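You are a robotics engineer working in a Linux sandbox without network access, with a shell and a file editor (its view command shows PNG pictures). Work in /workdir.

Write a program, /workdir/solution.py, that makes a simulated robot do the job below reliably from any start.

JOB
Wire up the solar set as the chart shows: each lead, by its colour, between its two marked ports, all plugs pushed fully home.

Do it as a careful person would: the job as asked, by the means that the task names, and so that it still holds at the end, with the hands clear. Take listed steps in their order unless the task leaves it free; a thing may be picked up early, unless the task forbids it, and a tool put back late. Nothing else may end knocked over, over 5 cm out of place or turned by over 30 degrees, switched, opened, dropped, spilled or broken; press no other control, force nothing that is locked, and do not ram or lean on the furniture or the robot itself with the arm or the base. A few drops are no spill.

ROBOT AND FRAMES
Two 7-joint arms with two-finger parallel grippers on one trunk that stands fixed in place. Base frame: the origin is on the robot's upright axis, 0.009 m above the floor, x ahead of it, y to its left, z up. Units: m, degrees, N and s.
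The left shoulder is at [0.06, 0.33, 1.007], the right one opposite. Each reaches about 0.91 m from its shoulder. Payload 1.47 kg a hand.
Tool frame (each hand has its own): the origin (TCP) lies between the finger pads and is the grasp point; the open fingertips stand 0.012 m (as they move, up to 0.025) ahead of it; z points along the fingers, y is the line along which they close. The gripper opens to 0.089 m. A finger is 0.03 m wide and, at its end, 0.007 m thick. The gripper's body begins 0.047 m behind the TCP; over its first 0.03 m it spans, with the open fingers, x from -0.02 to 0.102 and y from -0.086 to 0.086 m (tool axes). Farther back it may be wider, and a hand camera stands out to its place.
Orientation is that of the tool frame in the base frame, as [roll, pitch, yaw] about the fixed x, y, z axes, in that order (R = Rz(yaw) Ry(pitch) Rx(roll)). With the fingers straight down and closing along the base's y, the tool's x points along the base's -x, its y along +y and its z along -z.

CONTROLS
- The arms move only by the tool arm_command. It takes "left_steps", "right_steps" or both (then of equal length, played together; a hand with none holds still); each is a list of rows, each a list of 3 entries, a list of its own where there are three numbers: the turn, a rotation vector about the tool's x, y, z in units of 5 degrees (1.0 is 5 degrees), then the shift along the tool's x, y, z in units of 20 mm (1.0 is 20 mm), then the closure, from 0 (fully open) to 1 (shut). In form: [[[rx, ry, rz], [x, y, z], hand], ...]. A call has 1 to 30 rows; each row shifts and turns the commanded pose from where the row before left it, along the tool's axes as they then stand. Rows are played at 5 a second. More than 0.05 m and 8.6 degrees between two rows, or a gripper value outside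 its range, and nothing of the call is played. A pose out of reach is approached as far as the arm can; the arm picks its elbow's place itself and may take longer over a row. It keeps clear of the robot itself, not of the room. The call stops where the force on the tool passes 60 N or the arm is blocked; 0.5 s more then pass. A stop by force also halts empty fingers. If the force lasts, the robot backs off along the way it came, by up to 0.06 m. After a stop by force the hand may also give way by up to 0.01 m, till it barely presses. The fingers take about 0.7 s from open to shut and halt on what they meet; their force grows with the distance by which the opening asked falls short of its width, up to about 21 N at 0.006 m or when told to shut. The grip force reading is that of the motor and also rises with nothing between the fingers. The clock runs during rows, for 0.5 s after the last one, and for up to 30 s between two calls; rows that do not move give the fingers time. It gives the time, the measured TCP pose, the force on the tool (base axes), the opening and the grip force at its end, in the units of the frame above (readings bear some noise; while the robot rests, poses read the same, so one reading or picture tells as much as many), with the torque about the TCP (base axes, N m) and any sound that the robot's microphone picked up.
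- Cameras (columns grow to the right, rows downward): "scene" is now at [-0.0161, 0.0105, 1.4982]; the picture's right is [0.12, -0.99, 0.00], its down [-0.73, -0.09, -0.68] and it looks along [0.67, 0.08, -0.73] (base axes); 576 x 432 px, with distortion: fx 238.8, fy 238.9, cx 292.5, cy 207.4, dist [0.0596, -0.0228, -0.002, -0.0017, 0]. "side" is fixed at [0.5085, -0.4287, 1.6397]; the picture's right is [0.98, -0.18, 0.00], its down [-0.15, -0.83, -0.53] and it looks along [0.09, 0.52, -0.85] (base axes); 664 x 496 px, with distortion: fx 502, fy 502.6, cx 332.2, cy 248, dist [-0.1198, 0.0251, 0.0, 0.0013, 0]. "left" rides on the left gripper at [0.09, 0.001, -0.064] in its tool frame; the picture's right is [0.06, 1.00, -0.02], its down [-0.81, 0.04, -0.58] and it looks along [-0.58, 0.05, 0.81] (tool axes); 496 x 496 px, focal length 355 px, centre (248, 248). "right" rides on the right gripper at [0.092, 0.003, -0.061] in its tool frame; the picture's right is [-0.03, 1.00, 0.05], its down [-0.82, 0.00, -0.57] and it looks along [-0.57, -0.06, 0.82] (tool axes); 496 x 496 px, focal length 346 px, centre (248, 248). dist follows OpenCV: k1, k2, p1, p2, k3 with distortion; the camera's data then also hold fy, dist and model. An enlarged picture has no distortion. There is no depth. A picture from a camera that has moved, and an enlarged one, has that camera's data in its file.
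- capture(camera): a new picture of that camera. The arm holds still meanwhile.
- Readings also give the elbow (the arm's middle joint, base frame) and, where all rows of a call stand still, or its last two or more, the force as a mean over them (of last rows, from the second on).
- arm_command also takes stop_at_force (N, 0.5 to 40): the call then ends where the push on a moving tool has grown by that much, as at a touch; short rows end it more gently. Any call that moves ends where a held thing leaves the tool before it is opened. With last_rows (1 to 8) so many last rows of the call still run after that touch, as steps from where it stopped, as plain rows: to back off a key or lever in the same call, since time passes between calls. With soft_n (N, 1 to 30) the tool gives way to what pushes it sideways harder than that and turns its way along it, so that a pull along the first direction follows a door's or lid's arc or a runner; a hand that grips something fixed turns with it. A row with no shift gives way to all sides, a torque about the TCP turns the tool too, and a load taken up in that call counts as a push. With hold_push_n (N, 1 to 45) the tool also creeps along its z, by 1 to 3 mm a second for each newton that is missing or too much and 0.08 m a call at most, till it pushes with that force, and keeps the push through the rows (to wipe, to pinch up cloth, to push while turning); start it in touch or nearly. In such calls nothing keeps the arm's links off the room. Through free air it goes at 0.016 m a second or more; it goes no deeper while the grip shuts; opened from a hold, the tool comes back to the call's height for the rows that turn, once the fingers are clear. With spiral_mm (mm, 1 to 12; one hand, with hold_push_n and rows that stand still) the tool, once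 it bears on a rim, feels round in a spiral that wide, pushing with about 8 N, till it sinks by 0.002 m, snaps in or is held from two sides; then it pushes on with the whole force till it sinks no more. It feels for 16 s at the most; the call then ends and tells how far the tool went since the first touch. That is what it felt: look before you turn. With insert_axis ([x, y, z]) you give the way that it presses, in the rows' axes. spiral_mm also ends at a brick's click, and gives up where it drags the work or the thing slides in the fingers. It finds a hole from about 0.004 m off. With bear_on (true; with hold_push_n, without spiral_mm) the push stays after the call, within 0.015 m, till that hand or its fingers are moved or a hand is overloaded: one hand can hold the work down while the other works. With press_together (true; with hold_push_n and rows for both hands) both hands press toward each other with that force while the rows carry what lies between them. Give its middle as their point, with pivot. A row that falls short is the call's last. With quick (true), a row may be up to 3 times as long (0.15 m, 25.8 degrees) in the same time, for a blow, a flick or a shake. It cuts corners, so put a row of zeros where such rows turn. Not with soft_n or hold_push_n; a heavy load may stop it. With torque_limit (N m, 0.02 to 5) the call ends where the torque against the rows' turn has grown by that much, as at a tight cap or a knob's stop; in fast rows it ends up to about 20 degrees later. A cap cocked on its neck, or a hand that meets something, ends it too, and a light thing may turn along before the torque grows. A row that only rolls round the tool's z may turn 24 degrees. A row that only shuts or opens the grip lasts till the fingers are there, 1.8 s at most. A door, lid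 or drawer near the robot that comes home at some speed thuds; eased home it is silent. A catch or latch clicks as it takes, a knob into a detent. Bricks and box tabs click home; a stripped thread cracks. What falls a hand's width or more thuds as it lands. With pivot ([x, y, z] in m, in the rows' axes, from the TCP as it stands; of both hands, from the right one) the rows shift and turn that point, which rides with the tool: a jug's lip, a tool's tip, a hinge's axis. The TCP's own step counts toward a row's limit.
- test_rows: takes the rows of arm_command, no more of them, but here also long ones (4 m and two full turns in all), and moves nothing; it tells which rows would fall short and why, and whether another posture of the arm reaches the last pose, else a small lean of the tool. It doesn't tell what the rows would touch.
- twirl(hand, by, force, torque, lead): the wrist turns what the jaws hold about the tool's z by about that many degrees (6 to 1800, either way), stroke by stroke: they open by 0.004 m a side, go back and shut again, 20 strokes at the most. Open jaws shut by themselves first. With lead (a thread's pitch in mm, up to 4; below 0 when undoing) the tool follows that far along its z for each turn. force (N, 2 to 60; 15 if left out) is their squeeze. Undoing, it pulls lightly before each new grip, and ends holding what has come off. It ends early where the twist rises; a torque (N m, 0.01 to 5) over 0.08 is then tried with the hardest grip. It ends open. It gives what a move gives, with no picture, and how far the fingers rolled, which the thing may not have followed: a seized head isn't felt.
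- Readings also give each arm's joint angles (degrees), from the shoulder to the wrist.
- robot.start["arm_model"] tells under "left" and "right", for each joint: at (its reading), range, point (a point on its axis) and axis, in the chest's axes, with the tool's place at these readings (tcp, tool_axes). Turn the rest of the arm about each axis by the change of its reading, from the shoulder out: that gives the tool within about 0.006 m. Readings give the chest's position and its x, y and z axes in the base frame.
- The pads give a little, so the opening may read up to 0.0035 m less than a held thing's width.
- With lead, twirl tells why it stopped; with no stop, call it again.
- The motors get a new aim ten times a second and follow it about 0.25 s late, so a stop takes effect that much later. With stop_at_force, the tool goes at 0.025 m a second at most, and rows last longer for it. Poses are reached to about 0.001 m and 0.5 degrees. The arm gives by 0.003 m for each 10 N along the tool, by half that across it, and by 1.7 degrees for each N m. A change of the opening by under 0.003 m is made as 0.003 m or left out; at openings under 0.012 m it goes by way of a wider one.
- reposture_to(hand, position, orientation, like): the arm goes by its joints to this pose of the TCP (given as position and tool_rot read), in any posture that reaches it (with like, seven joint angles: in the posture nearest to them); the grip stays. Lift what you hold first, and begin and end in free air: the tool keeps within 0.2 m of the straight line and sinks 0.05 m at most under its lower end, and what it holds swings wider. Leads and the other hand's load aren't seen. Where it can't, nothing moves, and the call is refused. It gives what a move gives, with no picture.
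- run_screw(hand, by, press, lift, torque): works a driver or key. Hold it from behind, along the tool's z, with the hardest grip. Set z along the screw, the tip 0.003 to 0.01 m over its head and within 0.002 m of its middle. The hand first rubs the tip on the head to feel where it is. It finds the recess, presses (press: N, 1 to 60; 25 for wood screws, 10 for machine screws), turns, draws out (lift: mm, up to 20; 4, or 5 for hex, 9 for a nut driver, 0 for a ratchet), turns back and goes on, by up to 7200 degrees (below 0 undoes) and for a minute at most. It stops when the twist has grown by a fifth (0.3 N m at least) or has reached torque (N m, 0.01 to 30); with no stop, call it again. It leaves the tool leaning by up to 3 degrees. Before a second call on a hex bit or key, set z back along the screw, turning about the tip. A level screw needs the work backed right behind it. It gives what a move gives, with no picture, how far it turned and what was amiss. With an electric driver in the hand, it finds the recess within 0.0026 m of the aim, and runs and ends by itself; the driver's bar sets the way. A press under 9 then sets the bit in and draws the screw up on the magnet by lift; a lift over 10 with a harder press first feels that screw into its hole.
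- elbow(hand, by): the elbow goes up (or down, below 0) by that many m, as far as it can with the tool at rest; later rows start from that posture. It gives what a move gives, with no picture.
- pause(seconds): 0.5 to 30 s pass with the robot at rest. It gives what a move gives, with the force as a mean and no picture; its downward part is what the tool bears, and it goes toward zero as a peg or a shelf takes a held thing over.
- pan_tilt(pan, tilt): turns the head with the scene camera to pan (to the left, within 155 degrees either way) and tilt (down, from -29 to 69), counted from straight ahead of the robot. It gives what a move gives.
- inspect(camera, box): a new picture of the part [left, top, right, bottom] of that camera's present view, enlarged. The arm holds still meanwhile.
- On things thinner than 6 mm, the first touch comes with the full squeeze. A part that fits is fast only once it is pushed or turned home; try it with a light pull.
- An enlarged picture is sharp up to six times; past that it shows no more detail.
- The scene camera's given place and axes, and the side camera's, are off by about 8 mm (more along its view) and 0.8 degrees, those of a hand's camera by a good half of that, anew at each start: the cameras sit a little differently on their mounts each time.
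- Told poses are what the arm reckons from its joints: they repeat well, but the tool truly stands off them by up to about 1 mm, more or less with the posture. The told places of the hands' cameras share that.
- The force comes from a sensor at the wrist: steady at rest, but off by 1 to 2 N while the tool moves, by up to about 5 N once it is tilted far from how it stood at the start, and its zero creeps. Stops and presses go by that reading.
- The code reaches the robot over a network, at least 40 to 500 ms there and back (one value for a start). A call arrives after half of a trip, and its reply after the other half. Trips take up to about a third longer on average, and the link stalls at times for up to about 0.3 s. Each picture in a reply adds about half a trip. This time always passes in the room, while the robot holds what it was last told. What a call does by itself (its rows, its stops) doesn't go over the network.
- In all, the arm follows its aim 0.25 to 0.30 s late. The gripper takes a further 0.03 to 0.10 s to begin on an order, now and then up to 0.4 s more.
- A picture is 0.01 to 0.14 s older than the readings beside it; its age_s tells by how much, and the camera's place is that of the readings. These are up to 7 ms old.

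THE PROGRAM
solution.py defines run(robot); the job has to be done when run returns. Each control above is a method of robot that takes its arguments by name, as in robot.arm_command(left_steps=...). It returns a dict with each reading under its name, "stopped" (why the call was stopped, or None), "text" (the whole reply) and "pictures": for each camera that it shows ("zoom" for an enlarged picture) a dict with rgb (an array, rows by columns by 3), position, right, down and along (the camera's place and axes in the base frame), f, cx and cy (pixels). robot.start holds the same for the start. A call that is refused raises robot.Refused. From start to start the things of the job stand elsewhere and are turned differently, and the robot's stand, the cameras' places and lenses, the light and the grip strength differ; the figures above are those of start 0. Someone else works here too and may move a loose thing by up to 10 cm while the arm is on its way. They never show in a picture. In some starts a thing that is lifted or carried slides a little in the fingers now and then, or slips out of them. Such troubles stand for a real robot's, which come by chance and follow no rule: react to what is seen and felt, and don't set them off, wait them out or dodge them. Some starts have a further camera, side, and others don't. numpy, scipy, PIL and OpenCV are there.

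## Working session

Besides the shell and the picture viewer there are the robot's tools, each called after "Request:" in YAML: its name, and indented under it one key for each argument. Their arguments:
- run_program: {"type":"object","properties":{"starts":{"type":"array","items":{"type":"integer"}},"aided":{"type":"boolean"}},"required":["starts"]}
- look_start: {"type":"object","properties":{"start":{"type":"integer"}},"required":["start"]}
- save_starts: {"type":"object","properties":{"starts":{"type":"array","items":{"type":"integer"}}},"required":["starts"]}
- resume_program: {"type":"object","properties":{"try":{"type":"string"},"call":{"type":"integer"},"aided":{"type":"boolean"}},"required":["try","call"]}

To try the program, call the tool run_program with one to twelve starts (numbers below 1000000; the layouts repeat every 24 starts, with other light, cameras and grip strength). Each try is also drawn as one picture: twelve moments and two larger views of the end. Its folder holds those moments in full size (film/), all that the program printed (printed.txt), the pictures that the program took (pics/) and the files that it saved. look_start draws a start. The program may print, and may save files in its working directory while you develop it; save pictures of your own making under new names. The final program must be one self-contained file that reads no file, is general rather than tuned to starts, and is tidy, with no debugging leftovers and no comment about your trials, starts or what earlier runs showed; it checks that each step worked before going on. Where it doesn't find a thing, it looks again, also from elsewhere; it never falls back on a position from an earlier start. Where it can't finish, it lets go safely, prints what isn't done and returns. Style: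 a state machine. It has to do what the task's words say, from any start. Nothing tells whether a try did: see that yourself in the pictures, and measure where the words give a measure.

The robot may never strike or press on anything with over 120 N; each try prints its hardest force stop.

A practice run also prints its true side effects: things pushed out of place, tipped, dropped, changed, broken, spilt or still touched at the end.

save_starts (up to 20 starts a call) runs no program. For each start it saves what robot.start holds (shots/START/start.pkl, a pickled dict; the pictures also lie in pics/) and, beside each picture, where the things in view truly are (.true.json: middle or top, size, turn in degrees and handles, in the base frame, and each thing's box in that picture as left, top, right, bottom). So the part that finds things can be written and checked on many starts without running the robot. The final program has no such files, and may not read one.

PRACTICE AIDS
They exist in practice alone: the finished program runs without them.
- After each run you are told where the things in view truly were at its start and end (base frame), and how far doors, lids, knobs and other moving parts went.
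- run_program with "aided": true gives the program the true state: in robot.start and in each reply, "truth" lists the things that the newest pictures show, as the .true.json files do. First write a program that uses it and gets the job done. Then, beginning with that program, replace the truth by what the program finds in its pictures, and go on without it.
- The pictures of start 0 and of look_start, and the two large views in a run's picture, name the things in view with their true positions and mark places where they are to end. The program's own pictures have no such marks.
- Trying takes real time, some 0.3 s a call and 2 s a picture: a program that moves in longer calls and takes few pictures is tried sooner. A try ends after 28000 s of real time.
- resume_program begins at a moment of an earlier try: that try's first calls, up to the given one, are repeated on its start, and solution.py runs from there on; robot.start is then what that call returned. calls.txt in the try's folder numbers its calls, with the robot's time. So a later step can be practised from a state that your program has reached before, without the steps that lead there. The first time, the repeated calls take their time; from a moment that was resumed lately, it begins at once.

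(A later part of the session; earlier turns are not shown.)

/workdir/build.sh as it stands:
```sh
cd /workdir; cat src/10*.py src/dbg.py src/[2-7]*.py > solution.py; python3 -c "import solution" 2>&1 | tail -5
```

```bash
cd /workdir && sh build.sh && wc -l src/* && cat src/10* src/dbg.py src/20*
```

```text
   209 src/10_geometry.py
   276 src/20_robot.py
    40 src/30_row.py
   258 src/32_ports.py
   209 src/40_leads.py
   333 src/50_bench.py
   148 src/60_grips.py
   486 src/70_machine.py
    82 src/dbg.py
  2041 total
"""Wires up the solar set: reads the chart, finds the ports, then plugs in each lead."""
import contextlib
import functools
import itertools
import re
from dataclasses import dataclass, field

import cv2
import numpy as np
from PIL import Image, ImageDraw, ImageFont
from scipy import ndimage
from scipy.optimize import least_squares, linear_sum_assignment, minimize
from scipy.signal import fftconvolve
from scipy.sparse import csgraph
from scipy.spatial.transform import Rotation

UP = np.array([0.0, 0.0, 1.0])
MM = 0.001


class Setback(Exception):
    """A step did not work; the state machine recovers and tries another way."""


# ---------------------------------------------------------------- geometry

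def unit(v):
    return np.asarray(v, float) / np.linalg.norm(v)


def ahead(heading):
    """The level unit vector of a heading in degrees."""
    a = np.radians(heading)
    return np.array([np.cos(a), np.sin(a), 0.0])


def leftward(heading):
    return ahead(heading + 90)


def heading_of(v):
    return float(np.degrees(np.arctan2(v[1], v[0])))


def wrap(angle):
    return (angle + 180) % 360 - 180


def at_height(point, z):
    return np.array([point[0], point[1], z])


def level_distance(a, b):
    return float(np.hypot(a[0] - b[0], a[1] - b[1]))


def tool_axes(heading, tilt, roll=0.0):
    """Tool axes with the fingers leaning from straight down toward the heading, camera on top."""
    lean = Rotation.from_euler('ZXY', [heading, roll, -tilt], degrees=True).as_matrix()
    return lean @ np.diag([1.0, -1.0, -1.0])


def turn_between(a, b):
    """The rotation vector in degrees, in the axes a, that turns the axes a into the axes b."""
    return Rotation.from_matrix(a.T @ b).as_rotvec(degrees=True)


def floats(values):
    return [float(v) for v in values]


def meeting_point(rays):
    """The point nearest to all rays, each given as (origin, unit direction)."""
    across = [np.eye(3) - np.outer(d, d) for _, d in rays]
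    return np.linalg.solve(sum(across), sum(m @ o for m, (o, _) in zip(across, rays)))


class View:
    """A picture with its camera. `fix` is a shift and turn of the camera in its own axes."""

    def __init__(self, picture, fix=None):
        self.rgb = np.asarray(picture['rgb'])
        self.told_origin = np.asarray(picture['position'], float)
        told = np.array([picture['right'], picture['down'], picture['along']], float).T
        self.told_axes = Rotation.from_matrix(told).as_matrix()
        self.focal = np.array([picture['f'], picture.get('fy', picture['f'])], float)
        self.centre = np.array([picture['cx'], picture['cy']], float) - 0.5
        self.dist = np.asarray(picture['dist'], float) if picture.get('dist') is not None else None
        self.size = np.array(self.rgb.shape[1::-1])
        self.correct(np.zeros(6) if fix is None else fix)

    def correct(self, fix):
        self.origin = self.told_origin + self.told_axes @ fix[:3]
        self.axes = self.told_axes @ Rotation.from_rotvec(fix[3:]).as_matrix()
        return self

    def project(self, points):
        c = (np.asarray(points, float) - self.origin) @ self.axes
        depth = np.maximum(c[..., 2], 1e-4)
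        x, y = c[..., 0] / depth, c[..., 1] / depth
        if self.dist is not None:
            k1, k2, p1, p2, k3 = self.dist
            r = np.minimum(x * x + y * y, 3.0)
            gain = 1 + k1 * r + k2 * r ** 2 + k3 * r ** 3
            x, y = (x * gain + 2 * p1 * x * y + p2 * (r + 2 * x * x),
                    y * gain + 2 * p2 * x * y + p1 * (r + 2 * y * y))
        return np.stack([x, y], -1) * self.focal + self.centre

    def ray(self, pixel):
        xy = (np.asarray(pixel, float) - self.centre) / self.focal
        if self.dist is not None:
            xy = cv2.undistortPoints(xy.reshape(1, 1, 2), np.eye(3), self.dist).ravel()
        return self.origin, unit(self.axes @ np.append(xy, 1.0))

    def on_plane(self, pixel, point, normal=UP):
        origin, direction = self.ray(pixel)
        return origin + direction * ((point - origin) @ normal) / (direction @ normal)

    def shows(self, points, margin=0):
        pixels = self.project(points)
        return bool(np.all(pixels >= margin) and np.all(pixels <= self.size - 1 - margin))

    def sample(self, points):
        """The colours at a grid of points, and which of them lie inside the picture."""
        pixels = self.project(points).astype(np.float32)
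        row, col = pixels.shape[0] // 2, pixels.shape[1] // 2
        stride = min(np.linalg.norm(pixels[row, col] - pixels[row, col - 1]),
                     np.linalg.norm(pixels[row, col] - pixels[row - 1, col]))
        source = self.rgb.astype(np.float32)
        if 1.3 < stride < 20:
            source = cv2.GaussianBlur(source, (0, 0), 0.4 * float(stride))
        colours = cv2.remap(source, pixels, None, cv2.INTER_LINEAR, borderMode=cv2.BORDER_REPLICATE)
        return colours, np.all((pixels >= 0) & (pixels <= self.size - 1), -1)


class Sheet:
    """A flat grid of points in the room, onto which pictures are redrawn true to scale."""

    def __init__(self, middle, right, down, width, height, step):
        self.right, self.down, self.step = right, down, step
        self.shape = (int(height / step) | 1, int(width / step) | 1)
        self.corner = middle - (right * (self.shape[1] // 2) + down * (self.shape[0] // 2)) * step
        rows, cols = np.indices(self.shape)
        self.points = self.point(cols[..., None], rows[..., None])

    def point(self, col, row):
        return self.corner + (self.right * col + self.down * row) * self.step

    def cell(self, points):
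        """Column and row of points."""
        offset = (np.asarray(points) - self.corner) / self.step
        return np.stack([offset @ self.right, offset @ self.down], -1)

    def read(self, layer, points, outside=0.0):
        """The values of a layer drawn on this sheet at some points."""
        cells = self.cell(np.atleast_2d(points))
        return ndimage.map_coordinates(layer, [cells[..., 1], cells[..., 0]], np.float32,
                                       order=1, cval=outside)

    def stroke(self, points, width):
        """A layer with a line of that width through the points."""
        return cv2.polylines(np.zeros(self.shape, np.float32), [np.int32(np.round(self.cell(points)))], False, 1.0,
                             int(round(width / self.step)))

    def draw(self, views):
        """A mosaic of the views, and where any of them shows the sheet."""
        total = np.zeros(self.shape + (3,), np.float32)
        weights = np.zeros(self.shape, np.float32)
        for view in views:
            colours, inside = view.sample(self.points)
            pixels = view.project(self.points)
            border = np.minimum(pixels, view.size - 1 - pixels).min(-1)
            weight = (inside * (np.clip(border, 0, 30) + 0.1)).astype(np.float32)
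            total += colours * weight[..., None]
            weights += weight
        seen = weights > 0
        image = total / np.maximum(weights, 1e-6)[..., None]
        if seen.any():
            image[~seen] = np.median(image[seen], 0)
        return image, seen


def disc(radius):
    size = 2 * int(round(radius)) + 1
    return cv2.getStructuringElement(cv2.MORPH_ELLIPSE, (size, size))


def opened(mask, radius):
    return cv2.morphologyEx(mask.astype(np.uint8), cv2.MORPH_OPEN, disc(radius)) > 0


def closed(mask, radius):
    return cv2.morphologyEx(mask.astype(np.uint8), cv2.MORPH_CLOSE, disc(radius)) > 0


def grown(mask, radius):
    return cv2.dilate(mask.astype(np.uint8), disc(radius)) > 0


def peaks(score, spacing, floor, count):
    """The highest local maxima of a score map as (value, column, row)."""
    rows, cols = np.nonzero((score == ndimage.maximum_filter(score, spacing)) & (score > floor))
    return sorted(zip(score[rows, cols], cols, rows), reverse=True)[:count]


def hue_and_saturation(rgb, white):
    hsv = cv2.cvtColor(((rgb + 2.0) / (white + 2.0)).astype(np.float32), cv2.COLOR_RGB2HSV)
    return hsv[..., 0], hsv[..., 1]



class DBG:
    t = 0
    verbose = False
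    n = 0
    cands = []

    @staticmethod
    def log(*a):
        with np.printoptions(precision=4, suppress=True, linewidth=200, legacy='1.25'):
            import builtins
            with open('log.txt', 'a') as f:
                builtins.print('[%.0f]' % DBG.t, *[round(float(x), 4) if isinstance(x, (float, np.floating)) else x for x in a], file=f)

    @staticmethod
    def reply(arm, reply):
        DBG.t = reply['t']
        arm.joints = reply[arm.name + '_joint angles']
        arm.elbow = reply[arm.name + '_elbow']
        extra = [l for l in reply['text'].splitlines() if not l.startswith(('t:', 'left_', 'right_', 'chest', 'head pan', 'left joints', 'right joints')) and 'as much as was asked' not in l]
        extra = [l for l in extra if 'first touch' not in l and 'sank and bears' not in l and l != 'heard: snap' and 'stops so far' not in l]
        if extra or DBG.verbose:
            DBG.log('MSG', arm.name, extra, arm.position, arm.force, arm.width)

    @staticmethod
    def step(arm, d, f0):
        B = np.array([d, np.cross(UP, d), UP])
        with open('steps.txt', 'a') as f:
            print('[%.0f]' % DBG.t, (B @ arm.position * 1000).round(1), (B @ (arm.aim - arm.position) * 1000).round(1), (B @ (arm.force - f0)).round(0), arm.heard, file=f)

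    @staticmethod
    def save(name, img):
        DBG.n += 1
        img = np.clip(img, 0, 255).astype(np.uint8)
        cv2.imwrite('d%03d_%s.jpg' % (DBG.n, name), img[..., ::-1] if img.ndim == 3 else img)

    @staticmethod
    def dump(name, obj):
        import pickle
        pickle.dump(obj, open(name + '.pkl', 'wb'))


    @staticmethod
    def truth(w):
        if 'truth' not in w.bench.robot.start: return []
        t = w.bench.robot.capture(camera=w.errand.arm.name if w.errand else 'scene')['truth']
        return t if isinstance(t, list) else t['things']

    @staticmethod
    def mark(tv, plugs):
        im = np.clip(tv.image / np.median(tv.image, (0, 1)) * 150, 0, 255).astype(np.uint8).copy()
        im[cv2.morphologyEx((np.max(list(tv.layers.values()), 0) > 0.6).astype(np.uint8), cv2.MORPH_GRADIENT, np.ones((2, 2))) > 0] = 255
        for p in plugs:
            cv2.arrowedLine(im, np.int32(tv.sheet.cell(p.point(-p.length / 2))), np.int32(tv.sheet.cell(p.point(p.length / 2))), (255, 0, 255), 1)
        return im

    @staticmethod
    def survey(w):
        DBG.save('survey', DBG.mark(w.view, sum(w.loose.values(), [])))
        DBG.log('pic', DBG.n)

    @staticmethod
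    def near(w, view, plugs):
        DBG.save('near', DBG.mark(view, plugs))

    @staticmethod
    def inhand(w, tag):
        e = w.errand; arm = e.arm
        sh = arm.position + arm.axes @ e.shoulder
        if tag == 'left': sh = e.port.as_seen_by[arm]
        T = [t for t in DBG.truth(w) if t['name'] == e.port.colour + ' plug']
        if T:
            t = min(T, key=lambda t: np.linalg.norm(t['centre'] - sh))
            h = heading_of(arm.axes[:, 2]); d = np.array(t['centre']) - sh
            DBG.log('TRUE', tag, np.array([d @ ahead(h), d @ leftward(h), d[2]]).round(4) * 1000, 'yaw %.0f' % wrap(t['yaw'] + 90 - h), 'tilt', t['tilt'], t['size'] if tag == 'shut' else '')

    @staticmethod
    def end(w):
        import time
        DBG.log('END', [p.attempts for p in w.bench.ports], [int(p.home) for p in w.bench.ports], time.process_time())
        DBG.dump('ports', dict(heading=w.bench.heading, ports=[(str(p), p.colour, p.point, p.filled) for p in w.bench.ports]))

# ---------------------------------------------------------------- the robot

FULL_OPENING = 0.089
HEEL = np.array([-0.015, 0.0, 0.025])   # lower corner of the nearly shut pads, in tool axes
TOE = np.array([0.015, 0.0, 0.025])     # their corner on the camera's side


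@functools.lru_cache(64)
def hand_outline(opening):
    """Points on the outside of the fingers, gripper, camera and wrist, in tool axes."""
    pad, knuckle = opening / 2, 0.054 + 0.36 * opening
    fingers = [(-0.015, 0.015, pad + 0.007, 0.025), (-0.015, 0.015, pad + 0.015, 0.014),
               (-0.015, 0.015, pad + 0.017, -0.01), (-0.016, 0.016, pad + 0.034, -0.036),
               (-0.02, 0.02, knuckle, -0.047), (-0.02, 0.02, knuckle, -0.065), (-0.03, 0.03, 0.054, -0.085)]
    sections = fingers + [np.mean(pair, 0) for pair in zip(fingers, fingers[1:])]
    sections += [(0.07, 0.102, 0.025, -0.065), (-0.055, 0.115, 0.028, -0.085), (-0.06, 0.09, 0.028, -0.12)]
    sections += [(-0.04, 0.04, 0.045, z) for z in (-0.12, -0.16, -0.2, -0.25, -0.3)]
    return np.array([(x, y, z) for low, high, half, z in sections
                     for x in np.linspace(low, high, 4 if z > -0.06 else 2)
                     for y in np.linspace(-half, half, 7 if z > -0.06 else 3)])


class Camera:
    def __init__(self, robot, name):
        self.robot, self.name = robot, name
        self.fix = np.zeros(6)
        self.whole = View(robot.start['pictures'][name])

    def capture(self):
        self.whole = View(self.robot.capture(camera=self.name)['pictures'][self.name], self.fix)
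        return self.whole

    def present(self):
        """The camera as it stands now, for aiming."""
        return self.whole.correct(self.fix)

    def enlarge(self, points):
        """An enlarged view that holds the given points as far as the camera sees them."""
        whole = self.present()
        pixels = np.clip(whole.project(points), 0, whole.size)
        share = np.clip(np.max(np.ptp(pixels, axis=0) / whole.size), 1 / 6, 0.98)
        span = np.ceil(whole.size * share)
        corner = np.clip(np.round((pixels.min(0) + pixels.max(0) - span) / 2), 0, whole.size - span)
        reply = self.robot.inspect(camera=self.name, box=[int(v) for v in (*corner, *(corner + span))])
        return View(reply['pictures']['zoom'], self.fix)

    def enlarge_about(self, point, radius):
        right = self.present().axes[:, 0] * radius
        return self.enlarge([point - right, point + right])


class HandCamera(Camera):
    def __init__(self, robot, arm):
        super().__init__(robot, arm.name)
        self.arm = arm
        self.mount_origin = arm.axes.T @ (self.whole.told_origin - arm.position)
        self.mount_axes = arm.axes.T @ self.whole.told_axes

    def present(self):
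        self.whole.told_origin = self.arm.position + self.arm.axes @ self.mount_origin
        self.whole.told_axes = self.arm.axes @ self.mount_axes
        return self.whole.correct(self.fix)

    def enlarge(self, points):
        if not self.arm.steady:
            self.arm.rest()
        return super().enlarge(points)

    def stand_for(self, point, axes, distance, right=0.0, down=0.0):
        """The TCP's place from which the point shows that many degrees right of and below the middle."""
        sight = unit([np.tan(np.radians(right)), np.tan(np.radians(down)), 1.0])
        return point - axes @ (self.mount_origin + self.mount_axes @ sight * distance)


class Kinematics:
    def __init__(self, start, name):
        model = start['arm_model'][name]
        chest, chest_axes = np.array(start['chest position']), np.array(start['chest axes'])
        self.readings = np.radians(model['at'])
        self.low, self.high = np.radians(model['range']).T
        self.points = np.array(model['point']) @ chest_axes + chest
        self.hinges = np.array([unit(axis) for axis in np.array(model['axis']) @ chest_axes])
        self.crosses = [np.cross(np.eye(3), hinge) for hinge in self.hinges]
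        self.tcp = np.array(model['tcp']) @ chest_axes + chest
        self.axes = chest_axes.T @ np.array(model['tool_axes']).T
        self.shoulder = self.points[0]
        elbow, wrist = self.points[3], self.points[5]
        self.length = np.linalg.norm(elbow - self.shoulder) + np.linalg.norm(wrist - elbow)
        to_wrist = self.axes.T @ (wrist - self.tcp)
        self.hand_length, self.wrist_offset = -to_wrist[2], np.hypot(*to_wrist[:2])

    def forward(self, angles):
        """TCP, tool axes, and each joint's point and axis, for angles in radians."""
        turn, shift, points, hinges = np.eye(3), np.zeros(3), [], []
        for point, hinge, cross, angle in zip(self.points, self.hinges, self.crosses, angles - self.readings):
            points.append(turn @ point + shift)
            hinges.append(turn @ hinge)
            step = np.eye(3) + np.sin(angle) * cross + (1 - np.cos(angle)) * cross @ cross
            shift = shift + turn @ (point - step @ point)
            turn = turn @ step
        return turn @ self.tcp + shift, turn @ self.axes, np.array(points), np.array(hinges)

    def elbow_up_angles(self, position, axes):
        """Joint angles in degrees that reach a pose with the elbow up, or None."""
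        swing = np.radians(heading_of(position - axes[:, 2] * self.hand_length - self.shoulder))
        angles = np.array([swing * np.sign(self.hinges[0][2]), 0.0, 0.0, 1.7, 0.0, 1.0, 0.0])
        for _ in range(80):
            tcp, tool, points, hinges = self.forward(angles)
            error = np.append(position - tcp, 0.3 * Rotation.from_matrix(axes @ tool.T).as_rotvec())
            if np.linalg.norm(error) < 5e-4:
                return np.degrees(angles)
            jacobian = np.vstack([np.cross(hinges, tcp - points).T, 0.3 * hinges.T])
            step = jacobian.T @ np.linalg.solve(jacobian @ jacobian.T + 1e-4 * np.eye(6), error)
            angles = np.clip(angles + step * min(1, 0.3 / np.abs(step).max()), self.low + 0.05, self.high - 0.05)
        return None

    def spare_reach(self, position, axes):
        """How much farther the arm could stretch at this pose; below zero it is out of reach."""
        to_wrist = position - axes[:, 2] * self.hand_length - self.shoulder
        along = to_wrist @ axes[:, 2]
        across = np.sqrt(max(to_wrist @ to_wrist - along ** 2, 0.0))
        return self.length - np.hypot(along, across - self.wrist_offset)

    def comfort(self, position, axes):
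        """How far a pose is from being out of reach or too close to the robot; below zero it won't do."""
        wrist = position - axes[:, 2] * self.hand_length
        return min(self.spare_reach(position, axes), np.linalg.norm(wrist - self.shoulder) - 0.17,
                   level_distance(wrist, self.shoulder) - 0.15, level_distance(wrist, np.zeros(3)) - 0.24)


class Arm:
    """One arm: keeps the commanded pose and turns wanted poses into rows."""

    def __init__(self, robot, name):
        self.robot, self.name = robot, name
        self.side = 1 if name == 'left' else -1
        self.kinematics = Kinematics(robot.start, name)
        self.heard = []
        self.take(robot.start)
        self.aim, self.aim_axes = self.position, self.axes
        self.closure = float(np.clip(1 - self.width / FULL_OPENING, 0, 1))
        self.camera = HandCamera(robot, self)
        self.parked = False

    def take(self, reply):
        self.position = np.array(reply[self.name + '_position'], float)
        self.axes = Rotation.from_euler('xyz', reply[self.name + '_tool_rot'], degrees=True).as_matrix()
        self.force = np.array(reply[self.name + '_force'], float)
        self.width = reply[self.name + '_width']
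        self.stopped = reply.get('stopped')
        self.fell_short = 'out of reach' in reply['text']
        self.steady = False
        self.heard += [line for line in reply['text'].splitlines() if line.startswith('heard')]
        DBG.reply(self, reply)  # DBG

    def heard_snap(self):
        """Whether a plug has snapped home, and none has popped out since."""
        sounds = re.findall('snap|click|pop', ' '.join(self.heard))
        return bool(sounds) and sounds[-1] != 'pop'

    def rows(self, poses, stride, twist):
        """Rows along straight lines through the poses, and the pose at the end of each row."""
        rows, ends = [], []
        position, axes = self.aim, self.aim_axes
        for goal, goal_axes in poses:
            turn = turn_between(axes, goal_axes)
            count = int(np.ceil(max(np.linalg.norm(goal - position) / stride, np.linalg.norm(turn) / twist, 0.1)))
            shift = (goal - position) / count
            for _ in range(count):
                rows.append([floats(turn / count / 5), floats(axes.T @ shift / 0.02), self.closure])
                position = position + shift
                axes = axes @ Rotation.from_rotvec(turn / count, degrees=True).as_matrix()
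                ends.append((position, axes))
        return rows, ends

    def can_follow(self, poses):
        rows = next(rows for scale in itertools.count(1)
                    for rows in self.rows(poses, 0.04 * scale, 8 * scale)[:1] if len(rows) <= 30)
        try:
            reply = self.robot.test_rows(**{self.name + '_steps': rows})
        except self.robot.Refused:
            return False
        if 'fall short' in reply['text']: DBG.log('test_rows', reply['text'])  # DBG
        return 'fall short' not in reply['text']

    def follow(self, poses, stride=0.04, twist=8.0, **options):
        """Moves through the poses; tells whether it got to the end without a stop."""
        self.parked = False
        rows, ends = self.rows(poses, stride, twist)
        for first in range(0, len(rows), 30):
            way = [(self.aim, self.aim_axes)] + ends[first:first + 30]
            self.take(self.robot.arm_command(**{self.name + '_steps': rows[first:first + 30]}, **options))
            if self.stopped and (options.get('stop_at_force', 99) > 3.5 or 'limit' in self.stopped): DBG.log('STOP', options, self.position, self.force, self.stopped[:70])  # DBG
            if 'the measured one' in (self.stopped or '') or (
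                    self.fell_short and np.linalg.norm(way[-1][0] - self.position) > 3 * MM):
                self.aim, self.aim_axes = self.position, self.axes
                return False
            if self.stopped:
                self.aim, self.aim_axes = self.nearest_on(way)
                return False
            self.aim, self.aim_axes = way[-1]
        return True

    def nearest_on(self, way):
        """Where a stop has left the commanded pose: on the way, as far along as the tool got."""
        best = (4 * MM, self.position, self.axes)
        for (start, start_axes), (end, end_axes) in zip(way, way[1:]):
            turn = turn_between(start_axes, end_axes)
            line = np.append(end - start, turn * MM)
            here = np.append(self.position - start, turn_between(start_axes, self.axes) * MM)
            share = np.clip(here @ line / max(line @ line, 1e-12), 0, 1)
            miss = np.linalg.norm(here - share * line)
            if miss < best[0]:
                best = (miss, start + share * (end - start),
                        start_axes @ Rotation.from_rotvec(turn * share, degrees=True).as_matrix())
        return best[1:]

    def move(self, position, axes=None, **options):
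        return self.follow([(position, self.aim_axes if axes is None else axes)], **options)

    def settle(self, position, tolerance=0.4 * MM):
        """Trims away what the last move has left between the tool and a position close by."""
        for _ in range(3):
            error = position - self.position
            if not tolerance < np.linalg.norm(error) < 0.01:
                break
            self.move(self.aim + error)

    def push(self, direction, enough):
        """Presses in a direction, step by step, until something snaps or `enough(force)`, and eases off again.

        The first steps let a plug find its socket; the later ones make up for the arm's giving way sideways.
        Gives the place that the tool got to."""
        unloaded, axes, line = self.force, self.axes, None
        self.heard.clear()
        going = self.move(self.aim + direction * 8 * MM, stride=1.5 * MM)
        for _ in range(14):
            force, snapped = (unloaded - self.force) @ direction, self.heard_snap()
            DBG.step(self, direction, unloaded)  # DBG
            if not going or enough(force):
                break
            if line is None and force > 7:
                line = self.position
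            drift = np.zeros(3) if line is None else np.cross(direction, np.cross(self.position - line, direction))
            going = self.move(self.aim + direction * (3 if force < 28 and not snapped else 1.8) * MM - 0.8 * drift,
                              self.aim_axes @ self.axes.T @ axes, stride=1.6 * MM)
            if snapped:
                break
        reached = self.position
        DBG.log('push', self.force - unloaded, self.heard)  # DBG
        self.move(reached + direction * 0.5 * MM, axes, stride=3 * MM)
        return reached

    def set_opening(self, width):
        self.closure = float(np.clip(1 - width / FULL_OPENING, 0, 1))
        self.move(self.aim)

    def rest(self):
        self.take(self.robot.pause(seconds=0.5))
        self.steady = True

    def reposture(self, position, axes):
        angles = self.kinematics.elbow_up_angles(position, axes)
        if angles is None:
            return False
        try:
            self.take(self.robot.reposture_to(
                hand=self.name, position=floats(position), like=floats(angles),
                orientation=floats(Rotation.from_matrix(axes).as_euler('xyz', degrees=True))))
        except self.robot.Refused:
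            return False
        self.parked = False
        self.aim, self.aim_axes = (self.position, self.axes) if self.stopped else (position, axes)
        return not self.stopped
```

```bash
cd /workdir && cat src/40*
```

```text
# ---------------------------------------------------------------- finding the leads

HUES = {'red': (-45, 24), 'yellow': (24, 85), 'green': (85, 182), 'blue': (182, 275)}
BODY_LENGTH = 26 * MM
CORD_WIDTH = 4 * MM
CORD_STEP = 5 * MM      # between the points of a traced cord
# Usual width and height of the body, and length of the metal tip, of each kind of plug.
PLUG_SIZES = {'round': (12.5 * MM, 11.5 * MM, 8.7 * MM), 'usb_a': (16.3 * MM, 9.0 * MM, 8.5 * MM),
              'usb_c': (13.2 * MM, 9.0 * MM, 6.5 * MM)}


def plug_kind(colour, width):
    if colour != 'black':
        return 'round'
    return 'usb_a' if width > 14.7 * MM else 'usb_c'


@dataclass(eq=False)
class Plug:
    colour: str
    middle: np.ndarray      # of its body
    heading: float          # in which its tip points
    score: float
    width: float
    length: float = BODY_LENGTH

    def point(self, along, left=0.0):
        return (self.middle + np.multiply.outer(along, ahead(self.heading))
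                + np.multiply.outer(left, leftward(self.heading)))


def lead_layers(image, ground, step):
    """For each colour of lead, how surely (0 to 1) each pixel shows it against the ground."""
    hue, saturation = hue_and_saturation(image, ground)
    brightness = ((image + 2) / (ground + 2)).max(-1)
    within = {colour: (hue - low) % 360 < high - low for colour, (low, high) in HUES.items()}
    chroma = saturation * brightness - np.where(within['blue'], 0.22, 0.1)      # shadows and gloss are bluish
    vivid = np.clip((saturation - 0.2) / 0.2, 0, 1) * np.clip(chroma / 0.08, 0, 1)
    layers = {colour: vivid * within[colour] for colour in HUES}
    plain = (vivid < 0.5) & ~grown(opened(vivid > 0.8, MM / step), 3.5 * MM / step)     # clear of the other leads
    grey = image.mean(-1) + 2
    sharp = grey < 0.62 * cv2.dilate(np.minimum(grey, ground.mean(-1) * 1.2), disc(MM / step + 2))
    core = opened((brightness < 0.4 + 0.12 * step / MM) & plain, MM / step)
    rim = ndimage.binary_propagation(core, mask=core | sharp & (brightness < 0.62) & plain)
    glossy = opened(closed(rim, 9 * MM / step) & (grey < 0.82 * ground.mean(-1)) & (vivid < 0.5), 4.5 * MM / step)
    matt = np.clip((0.68 - brightness) / 0.16, 0, 1) * (1 - vivid) * (grown(core, 4 * MM / step) | rim)
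    black = np.maximum(matt, glossy)
    parts, count = ndimage.label(grown(black > 0.5, 6 * MM / step))
    layers['black'] = black * (ndimage.sum(black, parts, range(count + 1)) * step ** 2 > 220 * MM ** 2)[parts]
    return {colour: layer.astype(np.float32) for colour, layer in layers.items()}


def other_colours(colour):
    return [other for other in COLOURS if other != colour]


def grid(alongs, lefts):
    return np.stack(np.meshgrid(alongs, lefts), -1).reshape(-1, 2) * MM


def falling_edge(profile, places):
    """Where a profile falls most steeply."""
    fall = -np.gradient(profile)
    near = (np.abs(places - places[fall.argmax()]) < 1.0 * MM) & (fall >= 0.5 * fall.max())
    return float(np.average(places[near], weights=fall[near])) if fall.max() > 0 else float(places.mean())


def shoulder_shift(view, colour, shoulder, heading):
    """By how much the body of a plug between the fingers ends ahead of where it is thought to."""
    sheet = Sheet(shoulder + UP * 2 * MM, ahead(heading), leftward(heading), 24 * MM, 6 * MM, 0.15 * MM)
    strip = ndimage.gaussian_filter1d(sheet.draw([view])[0].mean(0), 2, axis=0) + 5
    if colour == 'black':
        profile = -np.log(strip.mean(-1))
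    else:
        tint = np.log(strip) - np.log(strip).mean(-1, keepdims=True)
        profile = tint @ np.cos(np.radians(np.mean(HUES[colour]) - np.array([0, 120, 240])))
    return falling_edge(profile, (sheet.points[0] - shoulder) @ ahead(heading))


class TopView:
    """The table redrawn from above at the height of the plugs' middles, with the leads marked."""

    def __init__(self, sheet, views, bare):
        self.sheet, self.eye = sheet, views[0].origin
        image, seen = sheet.draw(views)
        self.image = cv2.GaussianBlur(image, (0, 0), 0.7)
        self.visible = seen & bare
        self.layers = {colour: layer * self.visible
                       for colour, layer in lead_layers(self.image, self.ground(), sheet.step).items()}
        self.hanging = np.zeros(sheet.shape, np.float32)     # where a cord is known to be off the table

    def ground(self):
        """The colour that each pixel would have without the leads."""
        usual = np.median(self.image[self.visible] if self.visible.any() else self.image[0], 0)
        skip = max(int(3 * MM / self.sheet.step), 1)
        coarse = np.where(self.visible[..., None], self.image, usual)[::skip, ::skip]
        coarse = cv2.copyMakeBorder(np.uint8(coarse), 12, 12, 12, 12, cv2.BORDER_REFLECT)
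        return cv2.resize(cv2.medianBlur(coarse, 23)[12:-12, 12:-12].astype(np.float32), self.sheet.shape[::-1])

    def smear(self, point, direction, height):
        """How much wider a thing of this height looks in that direction, seen at a slant."""
        sight = point - self.eye
        return 0.7 * height * np.abs(direction @ sight / sight[2])

    def plugs(self, colour):
        """The loose plugs of one colour, the surest first."""
        layer, step = self.layers[colour], self.sheet.step
        solid = cv2.GaussianBlur(layer, (0, 0), 4.5 * MM / step)
        found = [self.plug_at(colour, self.sheet.point(col, row))
                 for _, col, row in peaks(solid, int(12 * MM / step), 0.55, 12)]
        plugs = []
        for plug in sorted(found, key=lambda plug: -plug.score):
            if plug.score > 0.62 and all(level_distance(plug.middle, other.middle) > 0.012 for other in plugs):
                plugs.append(self.sharpened(plug))
        return plugs

    def plug_at(self, colour, point):
        """The best fit near a point of a plug's outline: a body, bare around, with a boot behind."""
        plug = Plug(colour, point, 0.0, 0.0, 0.0)
        spare = 1.5 if colour == 'black' else 0
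        for turns, shifts in ((np.arange(0, 360, 15), grid(range(-8, 9, 2), (-2, 0, 2))),
                              (np.arange(-12, 13, 3), grid((-1, 0, 1), (-1, 0, 1)))):
            middle, heading, plug.score = plug.middle, plug.heading, -9
            for angle in heading + turns:
                frame = np.array([ahead(angle), leftward(angle)])
                long, wide = self.smear(point, frame, 10) / 2
                parts = [(1.0, grid(np.linspace(-10 - long, 10 + long, 6), (-4 - wide, 0, 4 + wide))),
                         (-0.5, grid(range(-10, 11, 4), (-9 - wide - spare, 9 + wide + spare))),
                         (-0.4, grid((16.5 + long, 19 + long, 24 + long), (-4, 0, 4))),
                         (-0.2, grid((-17 - long, -21 - long), (-6.5 - wide, 6.5 + wide))),
                         (0.35, grid((-16 - long, -19 - long, -22, -25, -28), (0,)))]
                middles = middle + shifts @ frame
                scores = sum(weight * self.sheet.read(self.layers[colour], middles[:, None] + spots @ frame).mean(1)
                             for weight, spots in parts) - 0.35
                if scores.max() > plug.score:
                    plug.middle, plug.heading, plug.score = middles[scores.argmax()], wrap(angle), float(scores.max())
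        return plug

    def ink(self, colour):
        return -np.log(self.image.mean(-1) + 5) if colour == 'black' else self.layers[colour]

    def body_end(self, plug, way, least, most):
        """How far ahead of (way 1) or behind (way -1) the plug's middle its body ends."""
        along, ink = np.arange(least, most, 0.2 * MM), self.ink(plug.colour)
        return falling_edge(sum(self.sheet.read(ink, plug.point(way * along, left * MM))
                                for left in (-4.8, -4, 4, 4.8)), along)

    def area(self, colours, point, heading, alongs, lefts):
        """How many square mm of a patch about a point, given in mm along and left of a heading, show these leads."""
        patch = point + grid(alongs, lefts) @ [ahead(heading), leftward(heading)]
        shown = np.max([self.sheet.read(self.layers[colour], patch) for colour in colours], 0) > 0.6
        return float(shown.sum() * alongs.step * lefts.step)

    def sharpened(self, plug):
        """The plug with its pose and size taken from the four edges of its body."""
        ink = self.ink(plug.colour)
        across = np.arange(4, 13.5, 0.2) * MM
        stations = np.arange(-9, 10, 3) * MM
        sides = np.array([[side * falling_edge(self.sheet.read(ink, plug.point(station, side * across)), across)
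                           for side in (1, -1)] for station in stations])
        centres = sides.mean(1)
        slope = np.median([(centres[j] - centres[i]) / (stations[j] - stations[i])
                           for i, j in itertools.combinations(range(len(stations)), 2) if j > i + 1])
        plug.middle = plug.point(0.0, np.median(centres - slope * stations))
        plug.heading += float(np.clip(np.degrees(slope), -10, 10))
        plug.width = np.median(sides[:, 0] - sides[:, 1]) - self.smear(plug.middle, leftward(plug.heading), 9 * MM)
        rear = self.body_end(plug, -1, 9 * MM, (21 if plug.colour == 'black' else 17.5) * MM)
        front = self.body_end(plug, 1, 22.5 * MM - rear, 31 * MM - rear)
        plug.middle = plug.point((front - rear) / 2)
        plug.length = float(np.clip(front + rear - self.smear(plug.middle, ahead(plug.heading), 9 * MM), 0.024, 0.030))
        return plug

    def cord(self, colour, start=None):
        """Points along one lead from end to end; it begins near `start` if that is given."""
        parts, count = ndimage.label(opened(self.layers[colour] > 0.5, MM / self.sheet.step))
        in_the_open = opened(self.visible, 0.02 / self.sheet.step)      # not just a shadow between two devices
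        areas = ndimage.sum(in_the_open, parts, range(count + 1)) * self.sheet.step ** 2
        points = self.sheet.points[(parts > 0) & (areas[parts] > 50 * MM ** 2)]
        if len(points) < 50:
            return np.zeros((0, 3))
        cells = np.unique(np.round(points / 0.008), axis=0, return_inverse=True)[1].ravel()
        points = np.stack([np.bincount(cells, column) / np.bincount(cells) for column in points.T], 1)
        gaps = np.linalg.norm(points[:, None] - points, axis=-1)
        pieces = csgraph.connected_components(gaps < 0.15, directed=False)[1]
        keep = pieces == np.bincount(pieces).argmax()
        points, gaps = points[keep], gaps[keep][:, keep]
        ways, steps = csgraph.dijkstra(gaps * (1 + gaps / 0.04), directed=False, return_predecessors=True)
        first = ways.max(1).argmax() if start is None else np.linalg.norm(points - start, axis=1).argmin()
        path = [ways[first].argmax()]
        while path[-1] != first:
            path.append(steps[first, path[-1]])
        line = points[path[::-1]]
        run = np.append(0, np.cumsum(np.linalg.norm(np.diff(line, axis=0), axis=1)))
        even = np.stack([np.interp(np.arange(0, run[-1], CORD_STEP), run, column) for column in line.T], 1)
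        return ndimage.gaussian_filter1d(even, 1.2, axis=0, mode='nearest')

    def hanging_cord(self, colour, sockets, plugs):
        """Points along a lead from the first of the sockets that it hangs from; redraws it where it truly is."""
        line = self.cord(colour, sockets[0])
        run = np.arange(len(line)) * CORD_STEP
        rise = np.interp(np.minimum(run, run[::-1]) if len(sockets) == 2 else run, (0, 0.05, 0.15), (0.032, 0.025, 0))
        line = line + (self.eye - line) * (rise / (self.eye[2] - line[:, 2]))[:, None]
        self.layers[colour] = np.max([self.sheet.stroke(np.vstack([sockets[0], line, *sockets[1:]]), 3 * MM)] + [
            self.sheet.stroke(plug.point(np.array([-8 * MM, 8 * MM])), plug.width) for plug in plugs], 0)
        for point in line[rise > 5 * MM]:
            self.hanging = np.maximum(self.hanging, self.sheet.stroke([point, point], 0.04))
        return line
```

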